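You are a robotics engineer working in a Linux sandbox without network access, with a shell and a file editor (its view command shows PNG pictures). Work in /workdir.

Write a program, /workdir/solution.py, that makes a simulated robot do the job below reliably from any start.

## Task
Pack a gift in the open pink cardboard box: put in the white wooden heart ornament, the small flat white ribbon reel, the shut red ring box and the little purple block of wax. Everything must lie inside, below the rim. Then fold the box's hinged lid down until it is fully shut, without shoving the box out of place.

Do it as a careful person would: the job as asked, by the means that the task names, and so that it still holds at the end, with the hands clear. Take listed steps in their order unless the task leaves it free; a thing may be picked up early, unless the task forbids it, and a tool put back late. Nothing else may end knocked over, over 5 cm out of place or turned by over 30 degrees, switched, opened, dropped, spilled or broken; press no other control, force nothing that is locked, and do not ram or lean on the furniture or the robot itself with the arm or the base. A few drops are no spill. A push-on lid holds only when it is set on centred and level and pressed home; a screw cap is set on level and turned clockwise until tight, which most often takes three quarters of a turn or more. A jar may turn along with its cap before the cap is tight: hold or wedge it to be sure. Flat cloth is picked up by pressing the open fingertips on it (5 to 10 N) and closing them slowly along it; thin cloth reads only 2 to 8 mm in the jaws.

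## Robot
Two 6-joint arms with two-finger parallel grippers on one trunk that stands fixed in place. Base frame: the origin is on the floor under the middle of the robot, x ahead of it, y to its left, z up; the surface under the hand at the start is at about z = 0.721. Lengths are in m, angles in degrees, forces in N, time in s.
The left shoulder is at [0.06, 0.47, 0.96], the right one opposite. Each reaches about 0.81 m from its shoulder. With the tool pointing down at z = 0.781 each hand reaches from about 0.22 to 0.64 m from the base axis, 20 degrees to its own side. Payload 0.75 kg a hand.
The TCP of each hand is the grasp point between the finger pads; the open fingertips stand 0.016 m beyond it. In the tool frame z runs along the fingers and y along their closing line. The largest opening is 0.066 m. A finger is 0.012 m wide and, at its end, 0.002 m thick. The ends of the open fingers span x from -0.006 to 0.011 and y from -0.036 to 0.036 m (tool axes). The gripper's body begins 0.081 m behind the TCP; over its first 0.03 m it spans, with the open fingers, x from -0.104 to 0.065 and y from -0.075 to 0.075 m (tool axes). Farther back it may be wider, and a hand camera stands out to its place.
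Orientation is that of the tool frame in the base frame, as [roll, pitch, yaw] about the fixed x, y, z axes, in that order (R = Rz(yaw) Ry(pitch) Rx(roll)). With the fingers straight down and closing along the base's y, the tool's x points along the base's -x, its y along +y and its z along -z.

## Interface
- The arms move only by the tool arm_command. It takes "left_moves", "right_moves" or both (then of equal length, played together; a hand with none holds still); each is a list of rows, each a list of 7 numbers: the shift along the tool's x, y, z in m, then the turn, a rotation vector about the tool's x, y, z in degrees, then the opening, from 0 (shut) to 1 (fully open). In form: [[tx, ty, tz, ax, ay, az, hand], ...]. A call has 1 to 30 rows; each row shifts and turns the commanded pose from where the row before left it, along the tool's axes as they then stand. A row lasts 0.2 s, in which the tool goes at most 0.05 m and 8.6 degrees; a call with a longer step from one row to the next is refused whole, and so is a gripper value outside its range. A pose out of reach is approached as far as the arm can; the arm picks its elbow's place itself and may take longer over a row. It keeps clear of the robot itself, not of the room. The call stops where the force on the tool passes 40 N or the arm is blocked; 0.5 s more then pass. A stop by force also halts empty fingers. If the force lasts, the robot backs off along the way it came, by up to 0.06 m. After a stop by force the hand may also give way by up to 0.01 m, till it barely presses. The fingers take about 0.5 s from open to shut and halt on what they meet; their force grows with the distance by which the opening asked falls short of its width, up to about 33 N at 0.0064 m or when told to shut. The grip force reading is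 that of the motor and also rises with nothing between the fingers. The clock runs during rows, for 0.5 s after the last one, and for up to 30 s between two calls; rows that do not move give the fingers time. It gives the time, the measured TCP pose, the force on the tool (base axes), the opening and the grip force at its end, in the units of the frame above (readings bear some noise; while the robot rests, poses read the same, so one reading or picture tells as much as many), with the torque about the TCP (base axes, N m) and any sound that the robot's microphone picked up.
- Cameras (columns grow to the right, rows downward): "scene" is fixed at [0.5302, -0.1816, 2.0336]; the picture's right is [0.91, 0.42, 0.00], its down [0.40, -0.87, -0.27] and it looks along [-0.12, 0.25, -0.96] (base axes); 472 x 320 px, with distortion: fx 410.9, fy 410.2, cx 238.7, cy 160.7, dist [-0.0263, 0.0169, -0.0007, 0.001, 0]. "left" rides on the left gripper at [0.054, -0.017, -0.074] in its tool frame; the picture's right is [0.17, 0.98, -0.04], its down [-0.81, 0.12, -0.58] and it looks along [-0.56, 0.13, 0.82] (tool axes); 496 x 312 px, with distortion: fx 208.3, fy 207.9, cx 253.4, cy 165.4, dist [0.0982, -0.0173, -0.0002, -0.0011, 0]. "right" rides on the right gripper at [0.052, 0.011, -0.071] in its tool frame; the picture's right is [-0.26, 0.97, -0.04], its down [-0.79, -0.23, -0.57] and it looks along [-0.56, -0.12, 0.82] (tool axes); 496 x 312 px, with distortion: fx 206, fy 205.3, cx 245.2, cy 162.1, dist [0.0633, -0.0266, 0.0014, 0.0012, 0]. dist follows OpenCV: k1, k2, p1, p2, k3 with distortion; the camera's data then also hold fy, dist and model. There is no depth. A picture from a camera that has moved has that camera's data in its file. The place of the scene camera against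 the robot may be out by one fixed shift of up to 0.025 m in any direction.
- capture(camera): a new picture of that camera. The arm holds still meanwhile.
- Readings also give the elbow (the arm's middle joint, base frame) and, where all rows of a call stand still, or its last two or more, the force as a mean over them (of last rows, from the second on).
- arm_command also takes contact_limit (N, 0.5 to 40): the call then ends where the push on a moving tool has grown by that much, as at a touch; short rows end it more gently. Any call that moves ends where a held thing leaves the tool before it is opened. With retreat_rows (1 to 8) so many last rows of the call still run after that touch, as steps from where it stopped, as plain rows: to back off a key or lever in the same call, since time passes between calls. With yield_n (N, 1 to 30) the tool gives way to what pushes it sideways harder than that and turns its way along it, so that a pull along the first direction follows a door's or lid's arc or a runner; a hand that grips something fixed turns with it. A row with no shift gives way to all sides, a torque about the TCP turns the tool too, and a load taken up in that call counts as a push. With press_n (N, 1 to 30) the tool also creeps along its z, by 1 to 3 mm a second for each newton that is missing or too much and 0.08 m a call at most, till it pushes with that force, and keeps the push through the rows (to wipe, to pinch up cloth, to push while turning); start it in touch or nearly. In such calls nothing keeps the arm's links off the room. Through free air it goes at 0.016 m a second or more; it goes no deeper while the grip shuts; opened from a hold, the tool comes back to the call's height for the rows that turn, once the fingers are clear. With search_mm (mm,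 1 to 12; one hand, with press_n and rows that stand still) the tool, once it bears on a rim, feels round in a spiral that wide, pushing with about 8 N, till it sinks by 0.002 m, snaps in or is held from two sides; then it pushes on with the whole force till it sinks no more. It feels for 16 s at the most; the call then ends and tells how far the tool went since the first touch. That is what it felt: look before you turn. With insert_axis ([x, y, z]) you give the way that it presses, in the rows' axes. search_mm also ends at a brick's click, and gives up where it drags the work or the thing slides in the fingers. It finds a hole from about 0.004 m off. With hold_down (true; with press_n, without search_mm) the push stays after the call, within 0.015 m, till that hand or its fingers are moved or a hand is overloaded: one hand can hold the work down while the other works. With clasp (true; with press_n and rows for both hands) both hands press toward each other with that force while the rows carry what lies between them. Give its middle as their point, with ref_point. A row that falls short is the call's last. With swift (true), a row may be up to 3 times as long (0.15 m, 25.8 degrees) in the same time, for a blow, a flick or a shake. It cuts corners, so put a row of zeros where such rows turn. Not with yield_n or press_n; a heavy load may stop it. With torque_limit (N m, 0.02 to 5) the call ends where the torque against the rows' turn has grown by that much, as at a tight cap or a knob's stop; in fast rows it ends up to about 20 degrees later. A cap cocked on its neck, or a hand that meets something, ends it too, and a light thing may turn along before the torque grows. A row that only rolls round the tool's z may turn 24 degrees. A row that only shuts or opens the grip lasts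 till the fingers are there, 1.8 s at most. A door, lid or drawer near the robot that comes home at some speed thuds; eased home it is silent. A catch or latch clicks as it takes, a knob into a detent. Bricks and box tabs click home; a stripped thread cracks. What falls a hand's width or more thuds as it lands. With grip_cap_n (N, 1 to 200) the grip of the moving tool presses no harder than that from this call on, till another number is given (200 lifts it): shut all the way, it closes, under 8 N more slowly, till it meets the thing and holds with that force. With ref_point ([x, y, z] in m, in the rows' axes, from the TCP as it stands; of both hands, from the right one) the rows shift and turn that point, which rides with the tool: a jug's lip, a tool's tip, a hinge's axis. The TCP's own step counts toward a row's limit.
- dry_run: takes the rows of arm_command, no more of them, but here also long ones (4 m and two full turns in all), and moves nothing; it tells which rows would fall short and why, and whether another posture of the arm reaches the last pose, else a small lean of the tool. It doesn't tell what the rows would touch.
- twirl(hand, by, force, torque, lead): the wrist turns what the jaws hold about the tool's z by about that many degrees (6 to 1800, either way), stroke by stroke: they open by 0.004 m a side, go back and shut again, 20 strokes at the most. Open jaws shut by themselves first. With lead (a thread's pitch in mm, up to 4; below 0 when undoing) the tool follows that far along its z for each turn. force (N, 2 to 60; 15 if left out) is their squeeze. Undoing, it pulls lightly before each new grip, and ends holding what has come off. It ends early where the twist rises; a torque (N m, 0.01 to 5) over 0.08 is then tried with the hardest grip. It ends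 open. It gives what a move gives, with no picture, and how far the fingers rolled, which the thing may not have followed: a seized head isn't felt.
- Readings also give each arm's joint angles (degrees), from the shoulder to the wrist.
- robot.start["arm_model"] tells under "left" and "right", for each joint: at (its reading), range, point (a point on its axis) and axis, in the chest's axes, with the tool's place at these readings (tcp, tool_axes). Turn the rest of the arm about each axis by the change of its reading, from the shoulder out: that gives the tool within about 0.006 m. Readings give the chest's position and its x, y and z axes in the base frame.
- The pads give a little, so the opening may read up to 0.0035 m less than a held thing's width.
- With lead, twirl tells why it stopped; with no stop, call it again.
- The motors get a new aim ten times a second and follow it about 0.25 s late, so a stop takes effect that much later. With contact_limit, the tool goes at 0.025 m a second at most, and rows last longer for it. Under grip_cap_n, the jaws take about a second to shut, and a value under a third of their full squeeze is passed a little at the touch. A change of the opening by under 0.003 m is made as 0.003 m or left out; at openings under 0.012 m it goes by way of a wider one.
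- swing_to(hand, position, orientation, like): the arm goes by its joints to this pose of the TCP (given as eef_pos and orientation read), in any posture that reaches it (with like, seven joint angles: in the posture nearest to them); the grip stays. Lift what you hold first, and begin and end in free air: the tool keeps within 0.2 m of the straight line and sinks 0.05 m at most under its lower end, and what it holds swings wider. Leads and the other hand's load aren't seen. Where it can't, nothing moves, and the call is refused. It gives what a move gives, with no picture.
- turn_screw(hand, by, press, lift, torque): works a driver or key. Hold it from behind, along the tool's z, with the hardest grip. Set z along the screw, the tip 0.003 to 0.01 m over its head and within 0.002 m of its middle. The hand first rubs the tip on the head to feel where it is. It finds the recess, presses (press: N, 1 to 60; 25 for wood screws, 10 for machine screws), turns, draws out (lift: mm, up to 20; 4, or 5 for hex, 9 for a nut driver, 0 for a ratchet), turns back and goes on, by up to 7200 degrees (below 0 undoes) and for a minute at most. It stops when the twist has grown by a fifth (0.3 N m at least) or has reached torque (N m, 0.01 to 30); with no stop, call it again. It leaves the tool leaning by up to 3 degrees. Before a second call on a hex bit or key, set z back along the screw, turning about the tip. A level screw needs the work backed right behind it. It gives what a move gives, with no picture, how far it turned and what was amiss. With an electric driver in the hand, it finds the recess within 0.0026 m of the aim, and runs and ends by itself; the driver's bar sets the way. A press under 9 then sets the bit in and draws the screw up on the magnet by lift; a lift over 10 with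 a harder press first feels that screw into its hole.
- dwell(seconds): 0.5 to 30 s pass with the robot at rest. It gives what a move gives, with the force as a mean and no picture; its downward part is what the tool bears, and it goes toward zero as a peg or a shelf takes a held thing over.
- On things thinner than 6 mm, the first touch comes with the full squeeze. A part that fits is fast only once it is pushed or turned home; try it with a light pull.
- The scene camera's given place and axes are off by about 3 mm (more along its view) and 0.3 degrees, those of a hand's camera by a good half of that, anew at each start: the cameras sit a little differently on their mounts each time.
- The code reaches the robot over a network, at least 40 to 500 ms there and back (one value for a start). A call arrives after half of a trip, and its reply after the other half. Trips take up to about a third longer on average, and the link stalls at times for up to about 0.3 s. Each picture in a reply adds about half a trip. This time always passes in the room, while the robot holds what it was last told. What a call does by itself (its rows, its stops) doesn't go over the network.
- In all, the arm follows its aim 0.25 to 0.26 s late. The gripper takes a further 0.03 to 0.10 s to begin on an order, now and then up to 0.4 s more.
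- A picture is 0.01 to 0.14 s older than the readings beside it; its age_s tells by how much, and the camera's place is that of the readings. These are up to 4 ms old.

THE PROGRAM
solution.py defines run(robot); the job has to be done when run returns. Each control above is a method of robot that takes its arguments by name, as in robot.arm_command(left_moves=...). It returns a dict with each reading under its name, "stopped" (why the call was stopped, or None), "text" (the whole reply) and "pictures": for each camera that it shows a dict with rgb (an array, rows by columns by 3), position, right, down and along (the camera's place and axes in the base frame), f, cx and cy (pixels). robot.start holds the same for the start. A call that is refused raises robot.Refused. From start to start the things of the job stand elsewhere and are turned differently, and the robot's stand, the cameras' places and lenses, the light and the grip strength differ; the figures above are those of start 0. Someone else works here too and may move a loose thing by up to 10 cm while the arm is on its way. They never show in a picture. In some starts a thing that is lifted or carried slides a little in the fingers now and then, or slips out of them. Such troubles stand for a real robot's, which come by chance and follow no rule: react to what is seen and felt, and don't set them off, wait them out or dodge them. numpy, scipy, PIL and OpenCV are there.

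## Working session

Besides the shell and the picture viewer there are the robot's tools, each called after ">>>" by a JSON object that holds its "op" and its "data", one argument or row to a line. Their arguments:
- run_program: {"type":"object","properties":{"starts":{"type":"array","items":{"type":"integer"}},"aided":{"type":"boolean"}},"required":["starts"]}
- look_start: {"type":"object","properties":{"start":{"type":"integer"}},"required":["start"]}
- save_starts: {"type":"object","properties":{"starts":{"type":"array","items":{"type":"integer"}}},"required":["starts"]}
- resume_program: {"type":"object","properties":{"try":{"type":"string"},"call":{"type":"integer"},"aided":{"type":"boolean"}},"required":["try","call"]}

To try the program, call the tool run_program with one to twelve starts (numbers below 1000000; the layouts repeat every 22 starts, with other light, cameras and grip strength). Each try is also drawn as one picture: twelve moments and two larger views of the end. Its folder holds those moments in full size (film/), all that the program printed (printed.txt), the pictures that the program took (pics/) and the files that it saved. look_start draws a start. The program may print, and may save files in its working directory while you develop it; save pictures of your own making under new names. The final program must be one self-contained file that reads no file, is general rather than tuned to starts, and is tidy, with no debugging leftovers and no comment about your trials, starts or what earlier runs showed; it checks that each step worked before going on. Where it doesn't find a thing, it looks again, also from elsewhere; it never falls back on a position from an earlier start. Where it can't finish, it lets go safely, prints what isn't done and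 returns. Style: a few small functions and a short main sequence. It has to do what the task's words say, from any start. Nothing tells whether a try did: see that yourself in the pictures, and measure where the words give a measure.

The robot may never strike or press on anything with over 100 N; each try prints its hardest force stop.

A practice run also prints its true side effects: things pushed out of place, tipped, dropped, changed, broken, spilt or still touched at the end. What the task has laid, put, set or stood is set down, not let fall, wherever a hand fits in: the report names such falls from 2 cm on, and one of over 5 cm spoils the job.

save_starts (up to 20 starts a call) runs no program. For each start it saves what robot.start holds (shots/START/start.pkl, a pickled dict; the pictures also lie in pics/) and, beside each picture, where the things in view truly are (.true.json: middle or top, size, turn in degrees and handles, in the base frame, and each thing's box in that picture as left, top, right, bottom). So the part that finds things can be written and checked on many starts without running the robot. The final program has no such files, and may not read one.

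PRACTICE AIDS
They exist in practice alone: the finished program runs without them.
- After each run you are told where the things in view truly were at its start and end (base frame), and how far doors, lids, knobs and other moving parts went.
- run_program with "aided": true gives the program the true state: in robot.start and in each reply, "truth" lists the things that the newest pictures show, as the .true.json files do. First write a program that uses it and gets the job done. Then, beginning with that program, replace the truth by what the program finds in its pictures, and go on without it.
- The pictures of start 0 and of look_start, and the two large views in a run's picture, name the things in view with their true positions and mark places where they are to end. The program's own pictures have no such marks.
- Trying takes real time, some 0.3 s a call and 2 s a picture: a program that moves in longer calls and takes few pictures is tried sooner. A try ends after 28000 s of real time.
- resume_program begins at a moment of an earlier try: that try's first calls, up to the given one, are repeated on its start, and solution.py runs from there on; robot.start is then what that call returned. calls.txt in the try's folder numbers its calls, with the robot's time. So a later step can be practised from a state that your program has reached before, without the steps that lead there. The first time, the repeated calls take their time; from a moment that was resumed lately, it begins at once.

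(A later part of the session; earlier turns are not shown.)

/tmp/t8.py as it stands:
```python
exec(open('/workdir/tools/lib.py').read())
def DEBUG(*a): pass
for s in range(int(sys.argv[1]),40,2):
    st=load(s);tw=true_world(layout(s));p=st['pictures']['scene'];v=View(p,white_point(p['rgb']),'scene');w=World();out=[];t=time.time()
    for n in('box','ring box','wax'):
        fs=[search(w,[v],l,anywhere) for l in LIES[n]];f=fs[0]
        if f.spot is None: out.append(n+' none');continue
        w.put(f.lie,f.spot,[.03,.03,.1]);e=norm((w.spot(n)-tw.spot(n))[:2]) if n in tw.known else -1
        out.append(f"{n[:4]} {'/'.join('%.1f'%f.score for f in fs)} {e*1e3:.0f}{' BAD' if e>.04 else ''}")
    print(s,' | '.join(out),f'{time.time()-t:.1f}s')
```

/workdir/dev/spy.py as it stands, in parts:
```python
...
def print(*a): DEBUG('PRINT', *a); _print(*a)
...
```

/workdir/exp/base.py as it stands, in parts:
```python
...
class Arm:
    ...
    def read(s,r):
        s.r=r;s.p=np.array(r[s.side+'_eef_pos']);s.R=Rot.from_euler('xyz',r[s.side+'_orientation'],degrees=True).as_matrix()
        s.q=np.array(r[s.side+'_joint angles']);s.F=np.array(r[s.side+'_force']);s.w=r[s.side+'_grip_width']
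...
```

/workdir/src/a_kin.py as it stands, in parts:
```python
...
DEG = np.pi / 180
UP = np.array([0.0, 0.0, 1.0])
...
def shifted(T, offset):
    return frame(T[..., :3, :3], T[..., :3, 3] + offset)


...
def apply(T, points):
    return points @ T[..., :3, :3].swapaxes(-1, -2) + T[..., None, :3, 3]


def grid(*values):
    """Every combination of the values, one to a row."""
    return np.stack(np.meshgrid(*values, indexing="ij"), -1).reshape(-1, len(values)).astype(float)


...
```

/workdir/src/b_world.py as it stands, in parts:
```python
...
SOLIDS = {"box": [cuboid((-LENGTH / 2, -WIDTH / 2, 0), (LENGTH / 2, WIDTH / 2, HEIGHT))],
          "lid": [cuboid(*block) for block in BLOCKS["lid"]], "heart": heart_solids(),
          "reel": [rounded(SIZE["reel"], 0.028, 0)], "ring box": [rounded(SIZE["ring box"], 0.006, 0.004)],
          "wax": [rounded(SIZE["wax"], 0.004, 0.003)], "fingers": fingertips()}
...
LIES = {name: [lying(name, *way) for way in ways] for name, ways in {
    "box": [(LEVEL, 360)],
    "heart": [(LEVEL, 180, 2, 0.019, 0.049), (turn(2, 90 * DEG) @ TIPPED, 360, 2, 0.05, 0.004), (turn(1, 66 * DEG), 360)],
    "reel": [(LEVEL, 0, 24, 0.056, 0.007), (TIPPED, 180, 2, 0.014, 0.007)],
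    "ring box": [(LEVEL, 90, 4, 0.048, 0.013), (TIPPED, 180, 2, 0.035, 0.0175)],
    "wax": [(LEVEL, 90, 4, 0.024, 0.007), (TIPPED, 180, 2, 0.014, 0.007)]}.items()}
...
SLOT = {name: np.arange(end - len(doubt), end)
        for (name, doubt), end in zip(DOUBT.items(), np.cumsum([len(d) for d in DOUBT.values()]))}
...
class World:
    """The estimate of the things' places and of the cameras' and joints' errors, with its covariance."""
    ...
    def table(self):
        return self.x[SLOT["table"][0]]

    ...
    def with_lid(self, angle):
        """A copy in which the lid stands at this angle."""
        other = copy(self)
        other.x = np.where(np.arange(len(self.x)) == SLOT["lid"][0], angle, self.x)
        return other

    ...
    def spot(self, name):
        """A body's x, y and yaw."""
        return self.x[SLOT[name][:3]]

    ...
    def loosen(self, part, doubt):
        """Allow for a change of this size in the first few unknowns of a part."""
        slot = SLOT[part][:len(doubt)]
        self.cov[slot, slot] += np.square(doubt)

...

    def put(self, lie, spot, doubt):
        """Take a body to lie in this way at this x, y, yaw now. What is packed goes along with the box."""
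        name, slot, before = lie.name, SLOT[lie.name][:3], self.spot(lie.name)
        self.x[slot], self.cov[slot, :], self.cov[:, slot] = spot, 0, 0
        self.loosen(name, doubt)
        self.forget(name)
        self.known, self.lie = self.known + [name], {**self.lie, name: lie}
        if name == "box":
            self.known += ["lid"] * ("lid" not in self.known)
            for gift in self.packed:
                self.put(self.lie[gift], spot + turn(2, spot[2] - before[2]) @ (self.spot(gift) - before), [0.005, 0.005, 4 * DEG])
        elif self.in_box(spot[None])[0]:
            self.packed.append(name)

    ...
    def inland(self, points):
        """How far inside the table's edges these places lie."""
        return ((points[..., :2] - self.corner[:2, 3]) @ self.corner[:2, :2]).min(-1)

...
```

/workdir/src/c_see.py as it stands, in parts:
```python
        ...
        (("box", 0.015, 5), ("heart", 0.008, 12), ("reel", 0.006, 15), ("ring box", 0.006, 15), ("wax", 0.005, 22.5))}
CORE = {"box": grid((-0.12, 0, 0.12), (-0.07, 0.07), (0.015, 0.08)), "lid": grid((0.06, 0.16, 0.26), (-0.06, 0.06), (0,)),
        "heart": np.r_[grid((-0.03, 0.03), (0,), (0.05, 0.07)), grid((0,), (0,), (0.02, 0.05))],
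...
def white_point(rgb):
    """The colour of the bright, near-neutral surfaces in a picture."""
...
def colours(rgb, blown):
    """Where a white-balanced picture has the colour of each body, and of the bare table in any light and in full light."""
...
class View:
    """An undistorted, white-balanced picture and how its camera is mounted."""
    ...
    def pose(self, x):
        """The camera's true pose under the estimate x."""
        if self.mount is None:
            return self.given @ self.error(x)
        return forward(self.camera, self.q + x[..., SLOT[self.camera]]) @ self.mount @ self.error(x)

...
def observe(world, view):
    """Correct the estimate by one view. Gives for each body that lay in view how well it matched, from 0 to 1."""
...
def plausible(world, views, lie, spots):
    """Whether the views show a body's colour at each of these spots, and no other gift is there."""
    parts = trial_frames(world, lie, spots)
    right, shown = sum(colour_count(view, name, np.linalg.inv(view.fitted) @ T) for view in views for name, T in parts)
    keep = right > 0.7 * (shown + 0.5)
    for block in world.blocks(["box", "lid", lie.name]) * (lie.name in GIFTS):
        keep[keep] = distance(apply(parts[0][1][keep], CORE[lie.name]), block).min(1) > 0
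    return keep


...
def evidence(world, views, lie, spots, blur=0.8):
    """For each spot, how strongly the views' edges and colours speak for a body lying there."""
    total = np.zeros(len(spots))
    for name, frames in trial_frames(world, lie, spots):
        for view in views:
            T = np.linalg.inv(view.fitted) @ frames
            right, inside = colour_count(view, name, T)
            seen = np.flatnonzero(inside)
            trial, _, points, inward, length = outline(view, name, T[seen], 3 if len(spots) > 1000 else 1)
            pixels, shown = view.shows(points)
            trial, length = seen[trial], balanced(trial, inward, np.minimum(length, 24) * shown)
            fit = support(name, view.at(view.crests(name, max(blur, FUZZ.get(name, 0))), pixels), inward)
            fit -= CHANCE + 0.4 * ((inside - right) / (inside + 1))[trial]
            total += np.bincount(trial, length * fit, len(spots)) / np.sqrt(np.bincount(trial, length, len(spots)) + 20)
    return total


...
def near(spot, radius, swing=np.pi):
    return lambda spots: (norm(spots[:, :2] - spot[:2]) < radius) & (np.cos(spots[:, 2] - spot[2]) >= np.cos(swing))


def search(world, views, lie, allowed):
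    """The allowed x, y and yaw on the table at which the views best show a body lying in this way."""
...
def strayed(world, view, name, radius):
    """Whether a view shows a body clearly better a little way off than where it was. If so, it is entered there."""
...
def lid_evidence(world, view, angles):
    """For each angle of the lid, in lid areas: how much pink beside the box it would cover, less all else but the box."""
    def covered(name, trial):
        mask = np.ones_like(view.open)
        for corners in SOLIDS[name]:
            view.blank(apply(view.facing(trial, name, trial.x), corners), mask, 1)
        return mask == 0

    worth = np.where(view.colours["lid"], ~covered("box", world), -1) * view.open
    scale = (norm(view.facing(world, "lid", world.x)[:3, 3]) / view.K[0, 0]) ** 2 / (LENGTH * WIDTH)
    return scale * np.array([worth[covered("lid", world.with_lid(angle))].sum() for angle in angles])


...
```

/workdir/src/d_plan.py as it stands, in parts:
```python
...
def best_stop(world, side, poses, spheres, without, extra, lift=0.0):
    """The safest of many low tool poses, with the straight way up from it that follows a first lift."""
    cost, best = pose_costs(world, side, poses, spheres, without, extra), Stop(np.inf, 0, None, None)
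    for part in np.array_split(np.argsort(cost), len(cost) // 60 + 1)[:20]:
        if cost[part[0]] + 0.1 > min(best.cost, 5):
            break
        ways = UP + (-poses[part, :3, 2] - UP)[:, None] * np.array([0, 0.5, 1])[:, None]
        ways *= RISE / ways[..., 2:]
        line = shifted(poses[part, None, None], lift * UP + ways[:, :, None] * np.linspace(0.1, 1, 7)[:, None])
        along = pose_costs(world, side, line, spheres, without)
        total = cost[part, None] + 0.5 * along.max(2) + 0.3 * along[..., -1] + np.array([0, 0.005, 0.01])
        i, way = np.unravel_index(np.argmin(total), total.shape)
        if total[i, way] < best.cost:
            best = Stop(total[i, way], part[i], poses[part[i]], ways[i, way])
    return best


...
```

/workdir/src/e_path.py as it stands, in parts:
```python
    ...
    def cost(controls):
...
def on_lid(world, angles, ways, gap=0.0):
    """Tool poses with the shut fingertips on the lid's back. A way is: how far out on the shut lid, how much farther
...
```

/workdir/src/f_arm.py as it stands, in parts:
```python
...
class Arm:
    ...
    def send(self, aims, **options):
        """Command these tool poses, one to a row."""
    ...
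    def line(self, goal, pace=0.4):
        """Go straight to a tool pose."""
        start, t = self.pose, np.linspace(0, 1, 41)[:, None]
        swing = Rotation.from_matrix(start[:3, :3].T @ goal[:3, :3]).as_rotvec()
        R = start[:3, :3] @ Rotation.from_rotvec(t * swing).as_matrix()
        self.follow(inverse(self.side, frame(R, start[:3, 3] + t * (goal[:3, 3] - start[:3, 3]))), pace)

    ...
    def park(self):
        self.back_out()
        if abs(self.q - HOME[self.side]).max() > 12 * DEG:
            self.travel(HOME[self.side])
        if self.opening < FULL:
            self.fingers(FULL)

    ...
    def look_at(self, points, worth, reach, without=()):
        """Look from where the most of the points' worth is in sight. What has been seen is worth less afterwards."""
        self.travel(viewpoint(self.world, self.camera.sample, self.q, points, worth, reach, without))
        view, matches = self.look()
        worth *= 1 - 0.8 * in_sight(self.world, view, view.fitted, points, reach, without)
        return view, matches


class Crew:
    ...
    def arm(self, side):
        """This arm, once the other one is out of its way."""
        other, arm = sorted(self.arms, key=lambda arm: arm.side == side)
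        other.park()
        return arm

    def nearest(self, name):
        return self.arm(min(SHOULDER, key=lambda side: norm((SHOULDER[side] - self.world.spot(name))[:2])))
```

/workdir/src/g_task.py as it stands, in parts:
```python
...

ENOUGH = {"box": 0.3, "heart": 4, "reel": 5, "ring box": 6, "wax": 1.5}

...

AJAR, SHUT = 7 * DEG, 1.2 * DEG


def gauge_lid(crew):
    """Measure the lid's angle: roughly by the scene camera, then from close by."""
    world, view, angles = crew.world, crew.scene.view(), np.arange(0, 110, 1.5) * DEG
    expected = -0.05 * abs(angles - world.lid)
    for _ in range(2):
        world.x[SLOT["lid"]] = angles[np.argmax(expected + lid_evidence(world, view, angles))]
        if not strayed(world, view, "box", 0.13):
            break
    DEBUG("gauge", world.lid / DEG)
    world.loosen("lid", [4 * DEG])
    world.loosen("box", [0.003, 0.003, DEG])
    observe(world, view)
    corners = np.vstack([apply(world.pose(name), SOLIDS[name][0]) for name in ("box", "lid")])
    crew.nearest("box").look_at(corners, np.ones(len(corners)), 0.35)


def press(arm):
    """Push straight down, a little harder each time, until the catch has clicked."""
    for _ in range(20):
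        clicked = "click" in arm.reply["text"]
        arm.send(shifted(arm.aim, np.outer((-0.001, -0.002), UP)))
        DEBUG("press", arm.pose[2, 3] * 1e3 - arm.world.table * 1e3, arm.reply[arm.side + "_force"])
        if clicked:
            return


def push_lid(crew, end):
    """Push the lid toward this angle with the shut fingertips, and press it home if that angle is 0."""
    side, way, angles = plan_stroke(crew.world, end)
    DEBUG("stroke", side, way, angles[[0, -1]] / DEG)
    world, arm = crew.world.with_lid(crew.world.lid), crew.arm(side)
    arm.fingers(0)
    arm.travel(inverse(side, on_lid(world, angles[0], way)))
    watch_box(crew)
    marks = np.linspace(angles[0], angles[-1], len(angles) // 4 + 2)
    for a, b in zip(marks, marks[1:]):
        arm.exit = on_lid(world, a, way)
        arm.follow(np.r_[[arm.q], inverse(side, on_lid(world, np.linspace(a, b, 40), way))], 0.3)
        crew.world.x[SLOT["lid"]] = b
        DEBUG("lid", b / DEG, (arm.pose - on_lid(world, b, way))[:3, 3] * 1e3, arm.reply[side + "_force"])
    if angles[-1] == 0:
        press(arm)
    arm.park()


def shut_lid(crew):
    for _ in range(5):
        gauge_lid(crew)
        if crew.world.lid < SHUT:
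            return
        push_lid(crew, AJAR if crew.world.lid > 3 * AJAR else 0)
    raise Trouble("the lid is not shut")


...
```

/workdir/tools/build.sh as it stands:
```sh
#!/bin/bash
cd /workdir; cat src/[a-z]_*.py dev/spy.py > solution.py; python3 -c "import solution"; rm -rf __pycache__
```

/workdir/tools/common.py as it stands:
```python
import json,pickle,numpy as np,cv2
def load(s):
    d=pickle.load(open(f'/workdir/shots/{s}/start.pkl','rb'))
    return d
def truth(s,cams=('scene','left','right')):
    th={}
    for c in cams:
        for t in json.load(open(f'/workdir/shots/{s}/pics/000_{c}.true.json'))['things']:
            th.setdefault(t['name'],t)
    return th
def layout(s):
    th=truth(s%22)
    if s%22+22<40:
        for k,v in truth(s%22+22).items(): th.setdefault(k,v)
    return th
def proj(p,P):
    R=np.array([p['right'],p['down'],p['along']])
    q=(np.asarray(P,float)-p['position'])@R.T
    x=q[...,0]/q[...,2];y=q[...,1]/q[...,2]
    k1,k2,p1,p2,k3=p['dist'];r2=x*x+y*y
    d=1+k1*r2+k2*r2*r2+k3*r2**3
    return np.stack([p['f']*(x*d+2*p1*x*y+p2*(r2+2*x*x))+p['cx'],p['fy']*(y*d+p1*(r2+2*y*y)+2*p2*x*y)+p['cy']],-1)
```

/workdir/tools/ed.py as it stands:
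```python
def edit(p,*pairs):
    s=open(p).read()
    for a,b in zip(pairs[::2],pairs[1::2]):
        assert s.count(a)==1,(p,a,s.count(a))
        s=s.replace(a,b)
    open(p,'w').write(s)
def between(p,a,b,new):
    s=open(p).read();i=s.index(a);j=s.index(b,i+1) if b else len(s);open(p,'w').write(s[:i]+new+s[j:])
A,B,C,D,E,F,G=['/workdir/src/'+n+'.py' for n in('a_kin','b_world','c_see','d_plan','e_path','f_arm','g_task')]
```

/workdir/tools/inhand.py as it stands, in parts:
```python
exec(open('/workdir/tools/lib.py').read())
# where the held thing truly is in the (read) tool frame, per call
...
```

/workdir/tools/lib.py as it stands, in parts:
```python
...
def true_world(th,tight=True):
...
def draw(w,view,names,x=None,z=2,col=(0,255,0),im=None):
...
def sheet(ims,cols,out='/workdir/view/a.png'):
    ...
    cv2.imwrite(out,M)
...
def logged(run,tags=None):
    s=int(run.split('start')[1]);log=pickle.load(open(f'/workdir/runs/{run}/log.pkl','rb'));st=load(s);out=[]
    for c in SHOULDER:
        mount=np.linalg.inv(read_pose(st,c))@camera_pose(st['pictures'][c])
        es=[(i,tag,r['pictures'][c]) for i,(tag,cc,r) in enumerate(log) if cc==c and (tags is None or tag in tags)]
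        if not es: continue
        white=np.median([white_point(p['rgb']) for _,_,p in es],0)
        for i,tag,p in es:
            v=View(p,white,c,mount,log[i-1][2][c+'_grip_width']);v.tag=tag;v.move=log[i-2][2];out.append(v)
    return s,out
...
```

```bash
cd /workdir && export OMP_NUM_THREADS=1; cat > /tmp/e6.py <<'E'
exec(open('/workdir/tools/ed.py').read())
edit(D,'''        total = cost[part, None] + 0.5 * along.max(2) + 0.3 * along[..., -1] + np.array([0, 0.005, 0.01])
''','''        overhang = np.exp(-np.maximum(world.inland(line[:, :, -1, :3, 3]), 0) / 0.06)
        total = cost[part, None] + 0.5 * along.max(2) + 0.3 * (along[..., -1] + overhang) + np.array([0, 0.01, 0.02])
''','with the straight way up from it that follows a first lift."""','''with a straight way up from it that follows a first lift and stays over the table."""''')
edit(G,'"heart": 4, "reel": 5, "ring box": 6','"heart": 3.5, "reel": 4, "ring box": 5')
E
python3 /tmp/e6.py; bash tools/build.sh; (python3 /tmp/t8.py 0 & python3 /tmp/t8.py 1; wait) | cut -c1-110 | sort -n | head -42
```

```text
0 box 4.3 16 | ring 2.9/2.9 18 | wax 1.7/1.3 16 1.5s
1 box 4.2 9 | ring 3.5/3.2 6 | wax 1.9/1.2 8 1.4s
2 box 2.7 9 | ring 3.1/3.0 7 | wax 2.2/1.2 5 1.4s
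3 box 4.9 10 | ring 2.6/2.4 12 | wax 1.5/1.1 10 1.5s
4 box 5.0 7 | ring 2.5/2.1 8 | wax 1.2/1.0 7 1.4s
5 box 6.8 11 | ring 3.1/3.3 8 | wax 1.9/1.4 10 1.5s
6 box 4.9 3 | ring 3.3/3.0 7 | wax 1.8/1.4 6 1.3s
7 box 5.9 8 | ring 3.5/2.9 10 | wax 1.9/1.0 8 1.5s
8 box 5.0 3 | ring 2.8/2.7 2 | wax 1.5/1.4 2 1.3s
9 box 6.1 6 | ring 2.5/2.5 5 | wax 1.3/1.3 8 1.7s
10 box 6.6 13 | ring 1.8/1.8 19 | wax 1.3/1.2 17 1.4s
11 box 3.1 16 | ring 3.0/2.8 13 | wax 1.7/1.0 12 1.5s
12 box 5.0 8 | ring 2.3/2.3 12 | wax 1.7/1.2 12 1.5s
13 box 2.8 13 | ring 1.4/1.2 16 | wax 1.5/1.1 14 1.5s
14 box 0.7 742 BAD | ring 3.4/2.8 3 | wax 2.0/1.1 3 1.3s
15 box 4.4 8 | ring 2.6/2.7 7 | wax 1.9/1.3 9 1.3s
16 box 4.7 9 | ring 2.5/2.3 10 | wax 1.4/1.2 11 1.4s
17 box 4.7 19 | ring 3.4/3.4 17 | wax 2.3/1.2 16 1.4s
18 box 5.7 12 | ring 3.1/2.6 11 | wax 1.9/1.2 12 1.4s
19 box 3.8 17 | ring 2.8/2.7 9 | wax 1.6/1.0 6 1.4s
20 box 4.7 17 | ring 3.2/2.9 16 | wax 1.9/1.2 15 1.4s
21 box 6.7 13 | ring 2.7/2.7 15 | wax 2.1/1.4 14 1.4s
22 box 6.2 3 | ring 2.7/2.7 4 | wax 1.7/1.4 5 1.4s
23 box 3.6 16 | ring 2.6/2.4 14 | wax 2.0/1.3 17 1.4s
24 box 3.0 14 | ring 2.7/2.7 15 | wax 1.6/1.4 12 1.4s
25 box 5.4 1 | ring 2.4/2.3 2 | wax 1.2/1.2 2 1.5s
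26 box 3.0 12 | ring 1.9/1.8 14 | wax 1.1/1.0 14 1.4s
27 box 4.7 18 | ring 2.8/2.5 16 | wax 1.8/1.1 18 1.5s
28 box 4.0 5 | ring 3.5/3.0 4 | wax 2.0/1.2 6 1.4s
29 box 4.5 12 | ring 2.5/2.4 14 | wax 1.3/1.2 12 1.5s
30 box 5.5 17 | ring 2.6/2.1 12 | wax 1.8/1.2 10 1.4s
31 box 5.3 9 | ring 1.7/1.7 6 | wax 1.3/1.2 7 1.5s
32 box 6.1 11 | ring 2.1/1.9 18 | wax 1.4/1.3 16 1.4s
33 box 2.7 23 | ring 3.2/2.8 17 | wax 2.0/1.2 21 1.4s
34 box 4.4 11 | ring 1.9/2.0 14 | wax 1.4/1.1 14 1.4s
35 box 3.9 3 | ring 1.2/1.2 4 | wax 1.1/1.1 3 1.4s
36 box 2.4 8 | ring 3.2/2.4 7 | wax 1.7/1.1 8 1.4s
37 box 4.5 9 | ring 2.3/2.3 6 | wax 1.5/1.2 6 1.4s
38 box 5.2 10 | ring 2.3/2.3 12 | wax 1.3/1.1 9 1.3s
39 box 3.0 12 | ring 3.4/3.2 12 | wax 2.0/1.1 11 1.5s
```

```bash
cd /workdir && export OMP_NUM_THREADS=1; cat > /tmp/t28.py <<'E'
exec(open('/workdir/tools/lib.py').read())
ims=[]
for s in (14,36):
    p=load(s)['pictures']['scene'];tw=true_world(layout(s))
    for k in range(4):
        v=View(p,white_point(p['rgb']),'scene');w=World();f=search(w,[v],LIES['box'][0],anywhere);print(s,f.score,f.spot,tw.spot('box'),tw.lid/DEG)
        w.put(f.lie,f.spot,[.01]*3)
        if k==0: ims.append(draw(w,v,w.known,z=1.4))
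    print([round(search(World().with_lid(a*DEG),[v],LIES['box'][0],near(tw.spot('box'),.04,.2)).score,1) for a in (97,101,105)])
    ims.append(cv2.resize(np.dstack([v.colours['box'].astype(np.uint8)*255]*3),None,fx=1.4,fy=1.4))
sheet(ims,2)
E
python3 /tmp/t28.py
```

```text
14 0.8740083490632428 [ 0.41 -0.59  1.5 ] [0.45 0.15 1.87] 105.0
14 0.7824536572633594 [ 0.41 -0.59  1.48] [0.45 0.15 1.87] 105.0
14 0.4466371711521327 [ 0.4  -0.6   1.35] [0.45 0.15 1.87] 105.0
14 0.6223083840100959 [ 0.4  -0.6   4.57] [0.45 0.15 1.87] 105.0
[np.float64(2.1), np.float64(0.5), np.float64(0.6)]
36 2.240473562576221 [0.45 0.14 1.85] [0.45 0.15 1.87] 105.0
36 2.357923217806121 [0.45 0.14 1.84] [0.45 0.15 1.87] 105.0
36 2.3525475726358693 [0.45 0.14 1.85] [0.45 0.15 1.87] 105.0
36 2.4075725110775976 [0.45 0.14 1.84] [0.45 0.15 1.87] 105.0
[np.float64(0.7), np.float64(2.3), np.float64(3.1)]
```

View /workdir/view/a.png

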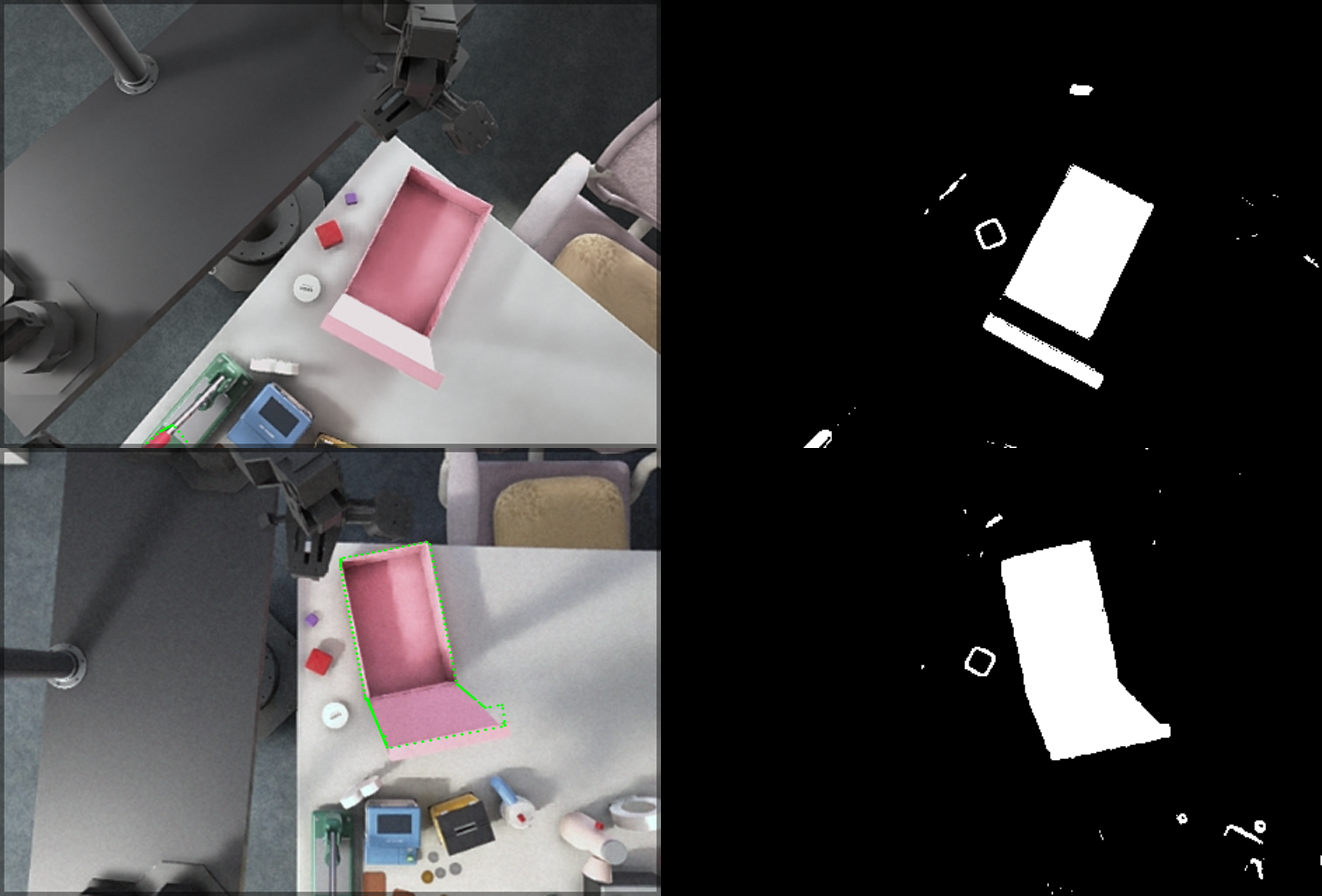

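```bash
cd /workdir && export OMP_NUM_THREADS=1; cat > /tmp/e7.py <<'E'
exec(open('/workdir/tools/ed.py').read())
edit(C,'''np.sqrt(np.bincount(trial, length, len(spots)) + 20)
''','''np.sqrt(np.bincount(trial, length, len(spots)) + 20)
            total += 0.25 * right * (name == "box")
''','grid((-0.12, 0, 0.12), (-0.07, 0.07), (0.015, 0.08))','grid((-0.12, -0.04, 0.04, 0.12), (-0.07, 0.07), (0.015, 0.08))',
'right > 0.7 * (shown + 0.5)','right > 0.63 * (shown + 0.7)',
'''    worth = np.where(view.colours["lid"], ~covered("box", world), -1) * view.open
''','''    box = covered("box", world)
    worth = np.where(view.colours["lid"], ~box, -1 - box) * view.open
''','''how much pink beside the box it would cover, less all else but the box."""''','''the pink beside the box that it would cover, less what is not pink."""''')
edit(B,'''    def put(self, lie, spot, doubt):
        """Take a body to lie in this way at this x, y, yaw now. What is packed goes along with the box."""
        name, slot, before = lie.name, SLOT[lie.name][:3], self.spot(lie.name)
        self.x[slot], self.cov[slot, :], self.cov[:, slot] = spot, 0, 0
        self.loosen(name, doubt)
''','''    def reset(self, part, values, doubt):
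        """Begin the estimate of the first few unknowns of a part anew."""
        slot = SLOT[part][:len(doubt)]
        self.x[slot], self.cov[slot, :], self.cov[:, slot] = values, 0, 0
        self.loosen(part, doubt)

    def put(self, lie, spot, doubt):
        """Take a body to lie in this way at this x, y, yaw now. What is packed goes along with the box."""
        name, before = lie.name, self.spot(lie.name)
        self.reset(name, spot, doubt)
''')
between(G,'AJAR, SHUT =','def push_lid','''AJAR, SHUT = 7 * DEG, 1.2 * DEG


def gauge_lid(crew):
    """Measure the lid's angle by the scene camera and then from close by: roughly by its colour, finely by its edges."""
    world, angles = crew.world, np.arange(0, 110, 1.5) * DEG
    score = -0.05 * abs(angles - world.lid) / np.sqrt(world.cov[SLOT["lid"], SLOT["lid"]])
    for close in (False, True):
        corners = np.vstack([apply(world.pose(name), SOLIDS[name][0]) for name in ("box", "lid")])
        view = crew.nearest("box").look_at(corners, np.ones(len(corners)), 0.35)[0] if close else crew.scene.view()
        for _ in range(2):
            seen = lid_evidence(world, view, angles)
            world.reset("lid", angles[np.argmax(score + seen)], [5 * DEG])
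            if close or not strayed(world, view, "box", 0.13):
                break
        DEBUG("gauge", world.lid / DEG)
        score += seen
        world.loosen("box", [0.002, 0.002, 0.7 * DEG] * (not close))
        observe(world, view)


def press(arm):
    """Push straight down, a little harder each time, until the catch has clicked. Tells whether it did."""
    for _ in range(20):
        clicked = "click" in arm.reply["text"]
        arm.send(shifted(arm.aim, np.outer((-0.001, -0.002), UP)))
        DEBUG("press", arm.pose[2, 3] * 1e3 - arm.world.table * 1e3, arm.reply[arm.side + "_force"])
        if clicked:
            return True
    return False


''')
edit(G,'''        crew.world.x[SLOT["lid"]] = b
''','',
'''        arm.exit = on_lid(world, a, way)
''','''        arm.exit = on_lid(world, a, way)
        crew.world.reset("lid", b, [60 * DEG])
''',
'''    if angles[-1] == 0:
        press(arm)
    arm.park()
''','''    clicked = angles[-1] == 0 and press(arm)
    arm.park()
    return clicked
''','''and press it home if that angle is 0."""''','''and press it home if that is 0. Tells whether it clicked."""''',
'''    for _ in range(5):
        gauge_lid(crew)
        if crew.world.lid < SHUT:
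            return
        push_lid(''','''    clicked = False
    for _ in range(5):
        gauge_lid(crew)
        if crew.world.lid < (2 if clicked else 1) * SHUT:
            return
        clicked = push_lid(''','"box": 0.3,','"box": 2.5,')
s=open('/workdir/tools/brief.py').read().replace("lid=2","lid=1");open('/workdir/tools/brief.py','w').write(s)
E
python3 /tmp/e7.py; bash tools/build.sh; (python3 /tmp/t8.py 0 & python3 /tmp/t8.py 1; wait) | sort -n | awk '{printf "%s:%s/%s%s ",$1,$3,$4,($0~/BAD/?"BAD":"")}'
```

```text
0:8.3/16 1:8.4/8 2:6.7/9 3:9.0/11 4:9.0/8 5:10.8/12 6:8.9/4 7:9.8/7 8:9.3/1 9:10.2/6 10:10.5/13 11:7.1/16 12:9.0/8 13:6.7/14 14:4.0/83BAD 15:9.5/9 16:8.7/9 17:8.8/18 18:9.8/12 19:8.0/17 20:8.7/17 21:10.7/12 22:10.2/3 23:7.6/17 24:5.2/22 25:9.6/1 26:6.8/13 27:8.9/16 28:8.0/6 29:8.6/12 30:9.5/17 31:9.1/8 32:10.2/10 33:6.7/23 34:8.5/11 35:8.0/3 36:6.3/9 37:8.5/8 38:9.2/10 39:6.2/30 
```

>>> {"op": "run_program", "data": {
  "starts": [4,5,7,10,12,14],
  "aided": true
}}

```text
start 4: the program ran to its end; ended at 361 s after 158 calls; force stops 0; side effects: none; picture: runs/018_start4/film.png
truly, at the start (base frame, m): heart ornament middle [0.548, 0.078, 0.757], turned -125.0 degrees; shoe box middle [0.448, 0.37, 0.763], turned -81.0 degrees; ribbon reel middle [0.404, 0.036, 0.723], turned 15.0 degrees; ring box middle [0.338, 0.092, 0.726], turned -55.0 degrees; wax melt middle [0.246, 0.199, 0.723], turned 41.0 degrees; shoe box lid middle [0.631, 0.398, 0.958], turned to 105.0 degrees (shut 0.0, open 105.0)
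truly, at the end (base frame, m): heart ornament middle [0.368, 0.347, 0.761], turned 129.0 degrees; shoe box middle [0.448, 0.37, 0.763], turned -81.0 degrees; ribbon reel middle [0.491, 0.413, 0.727], turned 150.0 degrees; ring box middle [0.5, 0.349, 0.73], turned -81.0 degrees; wax melt middle [0.423, 0.391, 0.727], turned 69.0 degrees; shoe box lid middle [0.632, 0.398, 0.958], turned to 105.0 degrees (shut 0.0, open 105.0)
truly, parts that move: shoe box lid turns from 0 (shut) to 105 (open) degrees: 105 at the start, 105 to 105 on the way, 105 at the end; ring box lid turns from 0 (shut) to 105 (open) degrees: -0 at the start, -0 to -0 on the way, -0 at the end; punch lever turns from 0 (shut) to 35 (open) degrees: -0 at the start, -0 to -0 on the way, -0 at the end; punch ram slides from 0 (shut) to 16 (open) mm: -0 at the start, -0 to -0 on the way, -0 at the end; label printer lid turns from 0 (shut) to 105 (open) degrees: -0 at the start, -0 to -0 on the way, -0 at the end; counting money box lid turns from 0 (shut) to 105 (open) degrees: -0 at the start, -0 to -0 on the way, -0 at the end; label printer print button slides from 0 (shut) to 3 (open) mm: -0 at the start, -0 to -0 on the way, -0 at the end; label printer power button slides from 0 (shut) to 3 (open) mm: -0 at the start, -0 to -0 on the way, -0 at the end
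Trouble: no way to reach the lid
Trouble: no way to reach the lid
Trouble: no way to reach the lid
Not done: the gifts are packed, but the lid is not fully shut

start 5: the program ran to its end; ended at 462 s after 177 calls; force stops 0; side effects: none; picture: runs/018_start5/film.png
truly, at the start (base frame, m): heart ornament middle [0.363, -0.282, 0.759], turned 25.0 degrees; shoe box middle [0.513, 0.028, 0.765], turned -16.0 degrees; ribbon reel middle [0.44, -0.176, 0.724], turned 29.0 degrees; ring box middle [0.306, -0.105, 0.727], turned -155.0 degrees; wax melt middle [0.353, 0.059, 0.724], turned 158.0 degrees; shoe box lid middle [0.56, 0.195, 0.962], turned to 100.5 degrees (shut 0.0, open 105.0); punch lever middle [0.304, -0.492, 0.915], turned to -0.0 degrees (shut 0.0, open 35.0)
truly, at the end (base frame, m): shoe box middle [0.515, 0.031, 0.765], turned -16.0 degrees; shoe box lid middle [0.513, 0.024, 0.814], turned to -0.0 degrees (shut 0.0, open 105.0); punch lever middle [0.304, -0.492, 0.915], turned to -0.0 degrees (shut 0.0, open 35.0); punch ram middle [0.309, -0.444, 0.805], slid to -0.0 (shut 0.0, open 0.016)
truly, parts that move: shoe box lid turns from 0 (shut) to 105 (open) degrees: 100.5 at the start, -0 to 100.5 on the way, -0 at the end; punch lever turns from 0 (shut) to 35 (open) degrees: -0 at the start, -0 to -0 on the way, -0 at the end; punch ram slides from 0 (shut) to 16 (open) mm: -0 at the start, -0 to -0 on the way, -0 at the end; ring box lid turns from 0 (shut) to 105 (open) degrees: -0 at the start, -0 to -0 on the way, -0 at the end; counting money box lid turns from 0 (shut) to 105 (open) degrees: -0 at the start, -0 to -0 on the way, -0 at the end; label printer lid turns from 0 (shut) to 105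 (open) degrees: -0 at the start, -0 to -0 on the way, -0 at the end; bobble remover power slides from 0 (shut) to 14 (open) mm: -0 at the start, -0 to -0 on the way, -0 at the end; cordless clothes steamer power slides from 0 (shut) to 14 (open) mm: 0 at the start, 0 to 0 on the way, 0 at the end

start 7: the program ran to its end; ended at 963 s after 328 calls; force stops 0; side effects: none; picture: runs/018_start7/film.png
truly, at the start (base frame, m): heart ornament middle [0.469, -0.269, 0.764], turned -156.0 degrees; shoe box middle [0.559, -0.014, 0.77], turned -33.0 degrees; ribbon reel middle [0.35, 0.086, 0.729], turned 158.0 degrees; ring box middle [0.35, -0.028, 0.732], turned -40.0 degrees; wax melt middle [0.305, -0.119, 0.729], turned -84.0 degrees; shoe box lid middle [0.659, 0.142, 0.965], turned to 105.0 degrees (shut 0.0, open 105.0); punch lever middle [0.305, -0.464, 0.92], turned to -0.0 degrees (shut 0.0, open 35.0)
truly, at the end (base frame, m): heart ornament middle [0.625, 0.044, 0.768], turned 163.0 degrees; shoe box middle [0.559, -0.014, 0.77], turned -33.0 degrees; ribbon reel middle [0.531, -0.036, 0.733], turned 167.0 degrees; ring box middle [0.597, -0.022, 0.736], turned 24.0 degrees; wax melt middle [0.501, -0.088, 0.733], turned 70.0 degrees; shoe box lid middle [0.555, -0.02, 0.819], turned to -0.0 degrees (shut 0.0, open 105.0); punch lever middle [0.305, -0.464, 0.92], turned to -0.0 degrees (shut 0.0, open 35.0); punch ram middle [0.31, -0.415, 0.811], slid to -0.0 (shut 0.0, open 0.016); leather punch press middle [0.306, -0.453, 0.783], turned -7.0 degrees
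truly, parts that move: shoe box lid turns from 0 (shut) to 105 (open) degrees: 105 at the start, -0 to 105 on the way, -0 at the end; punch lever turns from 0 (shut) to 35 (open) degrees: -0 at the start, -0 to -0 on the way, -0 at the end; punch ram slides from 0 (shut) to 16 (open) mm: -0 at the start, -0 to -0 on the way, -0 at the end; ring box lid turns from 0 (shut) to 105 (open) degrees: -0 at the start, -0 to -0 on the way, -0 at the end; label printer lid turns from 0 (shut) to 105 (open) degrees: -0 at the start, -0 to -0 on the way, -0 at the end; counting money box lid turns from 0 (shut) to 105 (open) degrees: -0 at the start, -0 to -0 on the way, -0 at the end; label printer print button slides from 0 (shut) to 3 (open) mm: -0 at the start, -0 to -0 on the way, -0 at the end; label printer power button slides from 0 (shut) to 3 (open) mm: -0 at the start, -0 to -0 on the way, -0 at the end
Trouble: the heart is not where it was
Trouble: the heart is not where it was
Trouble: the heart is not where it was
Trouble: the box has moved
Trouble: the box has moved
Trouble: the box has moved

start 10: the program ran to its end; ended at 551 s after 223 calls; force stops 3, the hardest at 40 N; side effects: none; picture: runs/018_start10/film.png
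truly, at the start (base frame, m): heart ornament middle [0.296, -0.324, 0.765], turned 180.0 degrees; shoe box middle [0.592, -0.135, 0.772], turned 25.0 degrees; ribbon reel middle [0.293, -0.162, 0.731], turned 118.0 degrees; ring box middle [0.262, -0.024, 0.734], turned 141.0 degrees; wax melt middle [0.319, 0.124, 0.731], turned 134.0 degrees; shoe box lid middle [0.52, 0.022, 0.969], turned to 99.9 degrees (shut 0.0, open 105.0); punch lever middle [0.268, -0.512, 0.922], turned to -0.0 degrees (shut 0.0, open 35.0)
truly, at the end (base frame, m): shoe box middle [0.592, -0.135, 0.772], turned 25.0 degrees; ribbon reel middle [0.601, -0.184, 0.735], turned -19.0 degrees; ring box middle [0.611, -0.101, 0.738], turned 69.0 degrees; wax melt middle [0.668, -0.195, 0.735], turned 82.0 degrees; shoe box lid middle [0.595, -0.141, 0.821], turned to -0.0 degrees (shut 0.0, open 105.0); punch lever middle [0.268, -0.512, 0.922], turned to -0.0 degrees (shut 0.0, open 35.0); punch ram middle [0.273, -0.464, 0.812], slid to -0.0 (shut 0.0, open 0.016); label printer lid middle [0.406, -0.405, 0.794], turned to -0.0 degrees (shut 0.0, open 105.0); leather punch press middle [0.269, -0.501, 0.785], turned -6.0 degrees
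truly, parts that move: shoe box lid turns from 0 (shut) to 105 (open) degrees: 99.9 at the start, -0 to 99.9 on the way, -0 at the end; punch lever turns from 0 (shut) to 35 (open) degrees: -0 at the start, -0 to -0 on the way, -0 at the end; punch ram slides from 0 (shut) to 16 (open) mm: -0 at the start, -0 to -0 on the way, -0 at the end; label printer lid turns from 0 (shut) to 105 (open) degrees: -0 at the start, -0 to -0 on the way, -0 at the end; ring box lid turns from 0 (shut) to 105 (open) degrees: -0 at the start, -0 to -0 on the way, -0 at the end; counting money box lid turns from 0 (shut) to 105 (open) degrees: -0 at the start, -0 to -0 on the way, -0 at the end; bobble remover power slides from 0 (shut) to 14 (open) mm: -0 at the start, -0 to -0 on the way, -0 at the end; cordless clothes steamer power slides from 0 (shut) to 14 (open) mm: 0 at the start, 0 to 0 on the way, 0 at the end
Trouble: the reel is not where it was
Trouble: stopped in row 3 (right hand): the force on the tool passed its limit at 40 N (the readings are from after the stop); the commanded pose is now the measured one
Trouble: stopped in row 4 (right hand): the force on the tool passed its limit at 40 N (the readings are from after the stop); the commanded pose is now the measured one
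Trouble: stopped in row 4 (right hand): the force on the tool passed its limit at 40 N (the readings are from after the stop); the commanded pose is now the measured one

start 12: the program ran to its end; ended at 421 s after 169 calls; force stops 0; side effects: none; picture: runs/018_start12/film.png
truly, at the start (base frame, m): heart ornament middle [0.353, -0.048, 0.763], turned 62.0 degrees; shoe box middle [0.597, 0.075, 0.769], turned 156.0 degrees; ribbon reel middle [0.363, 0.095, 0.729], turned -2.0 degrees; ring box middle [0.339, 0.185, 0.732], turned 44.0 degrees; wax melt middle [0.367, 0.263, 0.729], turned -85.0 degrees; shoe box lid middle [0.523, -0.095, 0.964], turned to 105.0 degrees (shut 0.0, open 105.0); punch lever middle [0.335, -0.273, 0.919], turned to -0.0 degrees (shut 0.0, open 35.0); punch ram middle [0.34, -0.225, 0.81], slid to -0.0 (shut 0.0, open 0.016)
truly, at the end (base frame, m): shoe box middle [0.598, 0.075, 0.769], turned 156.0 degrees; shoe box lid middle [0.6, 0.081, 0.818], turned to -0.0 degrees (shut 0.0, open 105.0); punch lever middle [0.335, -0.273, 0.919], turned to -0.0 degrees (shut 0.0, open 35.0)
truly, parts that move: shoe box lid turns from 0 (shut) to 105 (open) degrees: 105 at the start, -0 to 105 on the way, -0 at the end; punch lever turns from 0 (shut) to 35 (open) degrees: -0 at the start, -0 to -0 on the way, -0 at the end; punch ram slides from 0 (shut) to 16 (open) mm: -0 at the start, -0 to -0 on the way, -0 at the end; ring box lid turns from 0 (shut) to 105 (open) degrees: -0 at the start, -0 to 0.1 on the way, -0 at the end; label printer lid turns from 0 (shut) to 105 (open) degrees: -0 at the start, -0 to -0 on the way, -0 at the end; counting money box lid turns from 0 (shut) to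 105 (open) degrees: -0 at the start, -0 to -0 on the way, -0 at the end; bobble remover power slides from 0 (shut) to 14 (open) mm: -0 at the start, -0 to -0 on the way, -0 at the end; label printer print button slides from 0 (shut) to 3 (open) mm: -0 at the start, -0 to -0 on the way, -0 at the end

start 14: the program ran to its end; ended at 922 s after 242 calls; force stops 0; side effects: none; picture: runs/018_start14/film.png
truly, at the start (base frame, m): heart ornament middle [0.403, -0.208, 0.763], turned -142.0 degrees; shoe box middle [0.445, 0.147, 0.77], turned -163.0 degrees; ribbon reel middle [0.335, -0.058, 0.729], turned -149.0 degrees; ring box middle [0.29, 0.052, 0.732], turned 159.0 degrees; wax melt middle [0.267, 0.142, 0.729], turned 56.0 degrees; shoe box lid middle [0.498, -0.031, 0.964], turned to 105.0 degrees (shut 0.0, open 105.0); punch lever middle [0.359, -0.391, 0.92], turned to -0.0 degrees (shut 0.0, open 35.0); punch ram middle [0.355, -0.342, 0.81], slid to -0.0 (shut 0.0, open 0.016); leather punch press middle [0.358, -0.38, 0.783], turned 5.0 degrees; label printer lid middle [0.475, -0.272, 0.792], turned to -0.0 degrees (shut 0.0, open 105.0)
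truly, at the end (base frame, m): heart ornament middle [0.687, -0.391, 0.763], turned 61.0 degrees; shoe box middle [0.445, 0.147, 0.77], turned -163.0 degrees; ribbon reel middle [0.335, -0.058, 0.729], turned -149.0 degrees; ring box middle [0.29, 0.052, 0.732], turned 159.0 degrees; wax melt middle [0.267, 0.142, 0.729], turned 56.0 degrees; shoe box lid middle [0.498, -0.031, 0.964], turned to 105.0 degrees (shut 0.0, open 105.0); punch lever middle [0.366, -0.392, 0.92], turned to -0.0 degrees (shut 0.0, open 35.0); punch ram middle [0.36, -0.344, 0.81], slid to -0.0 (shut 0.0, open 0.016)
truly, parts that move: shoe box lid turns from 0 (shut) to 105 (open) degrees: 105 at the start, 105 to 105 on the way, 105 at the end; punch lever turns from 0 (shut) to 35 (open) degrees: -0 at the start, -0 to 1.6 on the way, -0 at the end; punch ram slides from 0 (shut) to 16 (open) mm: -0 at the start, -0 to -0 on the way, -0 at the end; label printer lid turns from 0 (shut) to 105 (open) degrees: -0 at the start, -0 to -0 on the way, -0 at the end; ring box lid turns from 0 (shut) to 105 (open) degrees: -0 at the start, -0 to -0 on the way, -0 at the end; counting money box lid turns from 0 (shut) to 105 (open) degrees: -0 at the start, -0 to -0 on the way, -0 at the end; label printer print button slides from 0 (shut) to 3 (open) mm: -0 at the start, -0 to -0 on the way, -0 at the end; label printer power button slides from 0 (shut) to 3 (open) mm: -0 at the start, -0 to -0 on the way, -0 at the end
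Trouble: the box has moved
Trouble: the box has moved
Trouble: the box has moved
Trouble: the box has moved
Trouble: the box has moved
Trouble: the box has moved
Trouble: the box has moved
Trouble: the box has moved
Not done: the lid is open, and these are not known to be packed: heart, reel, ring box, wax
```

```bash
cd /workdir && export OMP_NUM_THREADS=1; python3 tools/brief.py 018_start5 018_start10 018_start12 | cut -c1-300; grep -v -e route runs/018_start7/notes.txt | grep -B2 Trouble | cut -c1-110; echo; grep -v route runs/018_start14/notes.txt | head -16 | cut -c1-100; grep -B3 -m1 'ROBOT stopped' runs/018_start10/notes.txt | cut -c1-120
```

```text
018_start5 hear/r20(0.1,0.2) reel/r10(0.1,0.4) ring/l20(0.2,0.2) wax/l10(0.1,0.2) g100 >100.6 g100 >98.2 Sl[110.18__7._] T84 T59 T3 g4.5 >4.2 g4.5 >3.5 Sr[15.55_0._] T1.. <169 ['click']>.. g0 >0.2 g0 >-1.1 calls 177
018_start10 hear/r10(0.6,0.2) reel/r10(0.1,0.2) 
    [50] !!Trouble: the reel is not where it was reel/r10(0.2,0.2) <98 stopped in row 3 (right hand): the force on the tool passed its limit > 
    [98] !!Trouble: stopped in row 3 (right hand): the force on the tool passed its limit at 40 N (the readings are <99 stopped in row 4 (right hand): the force on the tool passed its limit > 
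    [99] !!Trouble: stopped in row 4 (right hand): the force on the tool passed its limit at 40 N (the readings are <100 stopped in row 4 (right hand): the force on the tool passed its limit > 
    [100] !!Trouble: stopped in row 4 (right hand): the force on the tool passed its limit at 40 N (the readings are ring/r30(0.2,0.2) wax/r30(0.2,0.1) g100 >100.0 g100 >99.9 Sl[111.89__7._] T85 T59 T3 g4.5 >6.2 g3 >3.5 Sr[15.55_0._] T1.. <215 ['click']>.. g3 >2.3 g0 >-0.2 calls 223
018_start12 hear/l30(0.4,0.2) reel/l40(0.3,0.2) ring/l40(0.3,0.1) wax/l10(0.1,0.5) g105 >105.0 g105 >106.3 Sr[118.32__7._] T90 T62 T4 g6 >7.8 g4.5 >3.3 Sl[15.26_0._] T2... <161 ['click']> T0.. g3 >1.1 g0 >-0.4 calls 169
[45] plan heart left 0.171 0.244 40
[49] see l box:0.76 hear:0.29 fing:0.76 lid 104.6
[49] PRINT Trouble: the heart is not where it was
--
[76] see l box:0.63 hear:0.39 lid 104.9
[76] strayed? heart [ 8.15 -7.59 -0.04] 2 0.0944
[76] PRINT Trouble: the heart is not where it was
--
[104] see l box:0.62 hear:0.54 lid 104.9
[104] strayed? heart [-30.13  28.87   1.44] 3.08 -0.0891
[104] PRINT Trouble: the heart is not where it was
--
[193] TRUE ring 595 -25 884 20 0
[194] strayed? box [-4.51 -7.37 -0.33] 4.17 2.58
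[194] PRINT Trouble: the box has moved
[195] strayed? box [-3.53 -7.6   0.71] 4.16 3.5
[195] PRINT Trouble: the box has moved
[197] TRUE ring 421 98 887 29 1
[198] strayed? box [ 8.28 16.63 -0.32] 9.03 3.95
[198] PRINT Trouble: the box has moved

[1] TRUE hear 403 -208 763 -142 0; box 445 147 770 -163 0; ribb 335 -58 729 -149 0; ring 290 52 732 
[3] locate box [0.44 0.18 1.87] [4.4]
[3] locate wax [0.27 0.14 1.02] [2.0, 1.1]
[3] locate ring box [ 0.29  0.05 -0.35] [3.3, 2.8]
[3] see s box:0.79 lid:0.37 wax:0.79 ring:0.90 lid 104.9
[5] see l box:0.70 lid:0.36 fing:0.66 lid 105.1
[7] see l box:0.13 lid:0.45 wax:0.03 ring:0.04 fing:0.74 lid 105.2
[9] see l box:0.72 lid:0.25 wax:0.78 ring:0.85 fing:0.72 lid 104.5
[11] see l box:0.79 lid:0.34 wax:0.79 ring:0.89 fing:0.77 lid 104.3
[15] see r box:0.78 lid:0.40 wax:0.79 ring:0.88 fing:0.46 lid 104.2
[17] see r box:0.74 lid:0.49 fing:0.76 lid 104.6
[19] see r box:0.72 lid:0.56 wax:0.76 ring:0.88 fing:0.65 lid 104.7
[21] see r box:0.77 ring:0.87 fing:0.68 lid 104.8
[21] see r box:0.77 ring:0.87 fing:0.70 lid 104.8
[21] locate wax [0.27 0.14 1.  ] [10.1, 3.5]
[21] locate ring box [0.29 0.05 1.22] [22.2, 14.2]
[95] lower 0 [1.14 0.15 1.87] [0.8, -0.3, 4.3]
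[95] at place [1.14 0.15 1.87] 0.053
[97] route 0.0211 0.0211 0.00693
[98] ROBOT stopped in row 3 (right hand): the force on the tool passed its limit at 40 N (the readings are from after th
```

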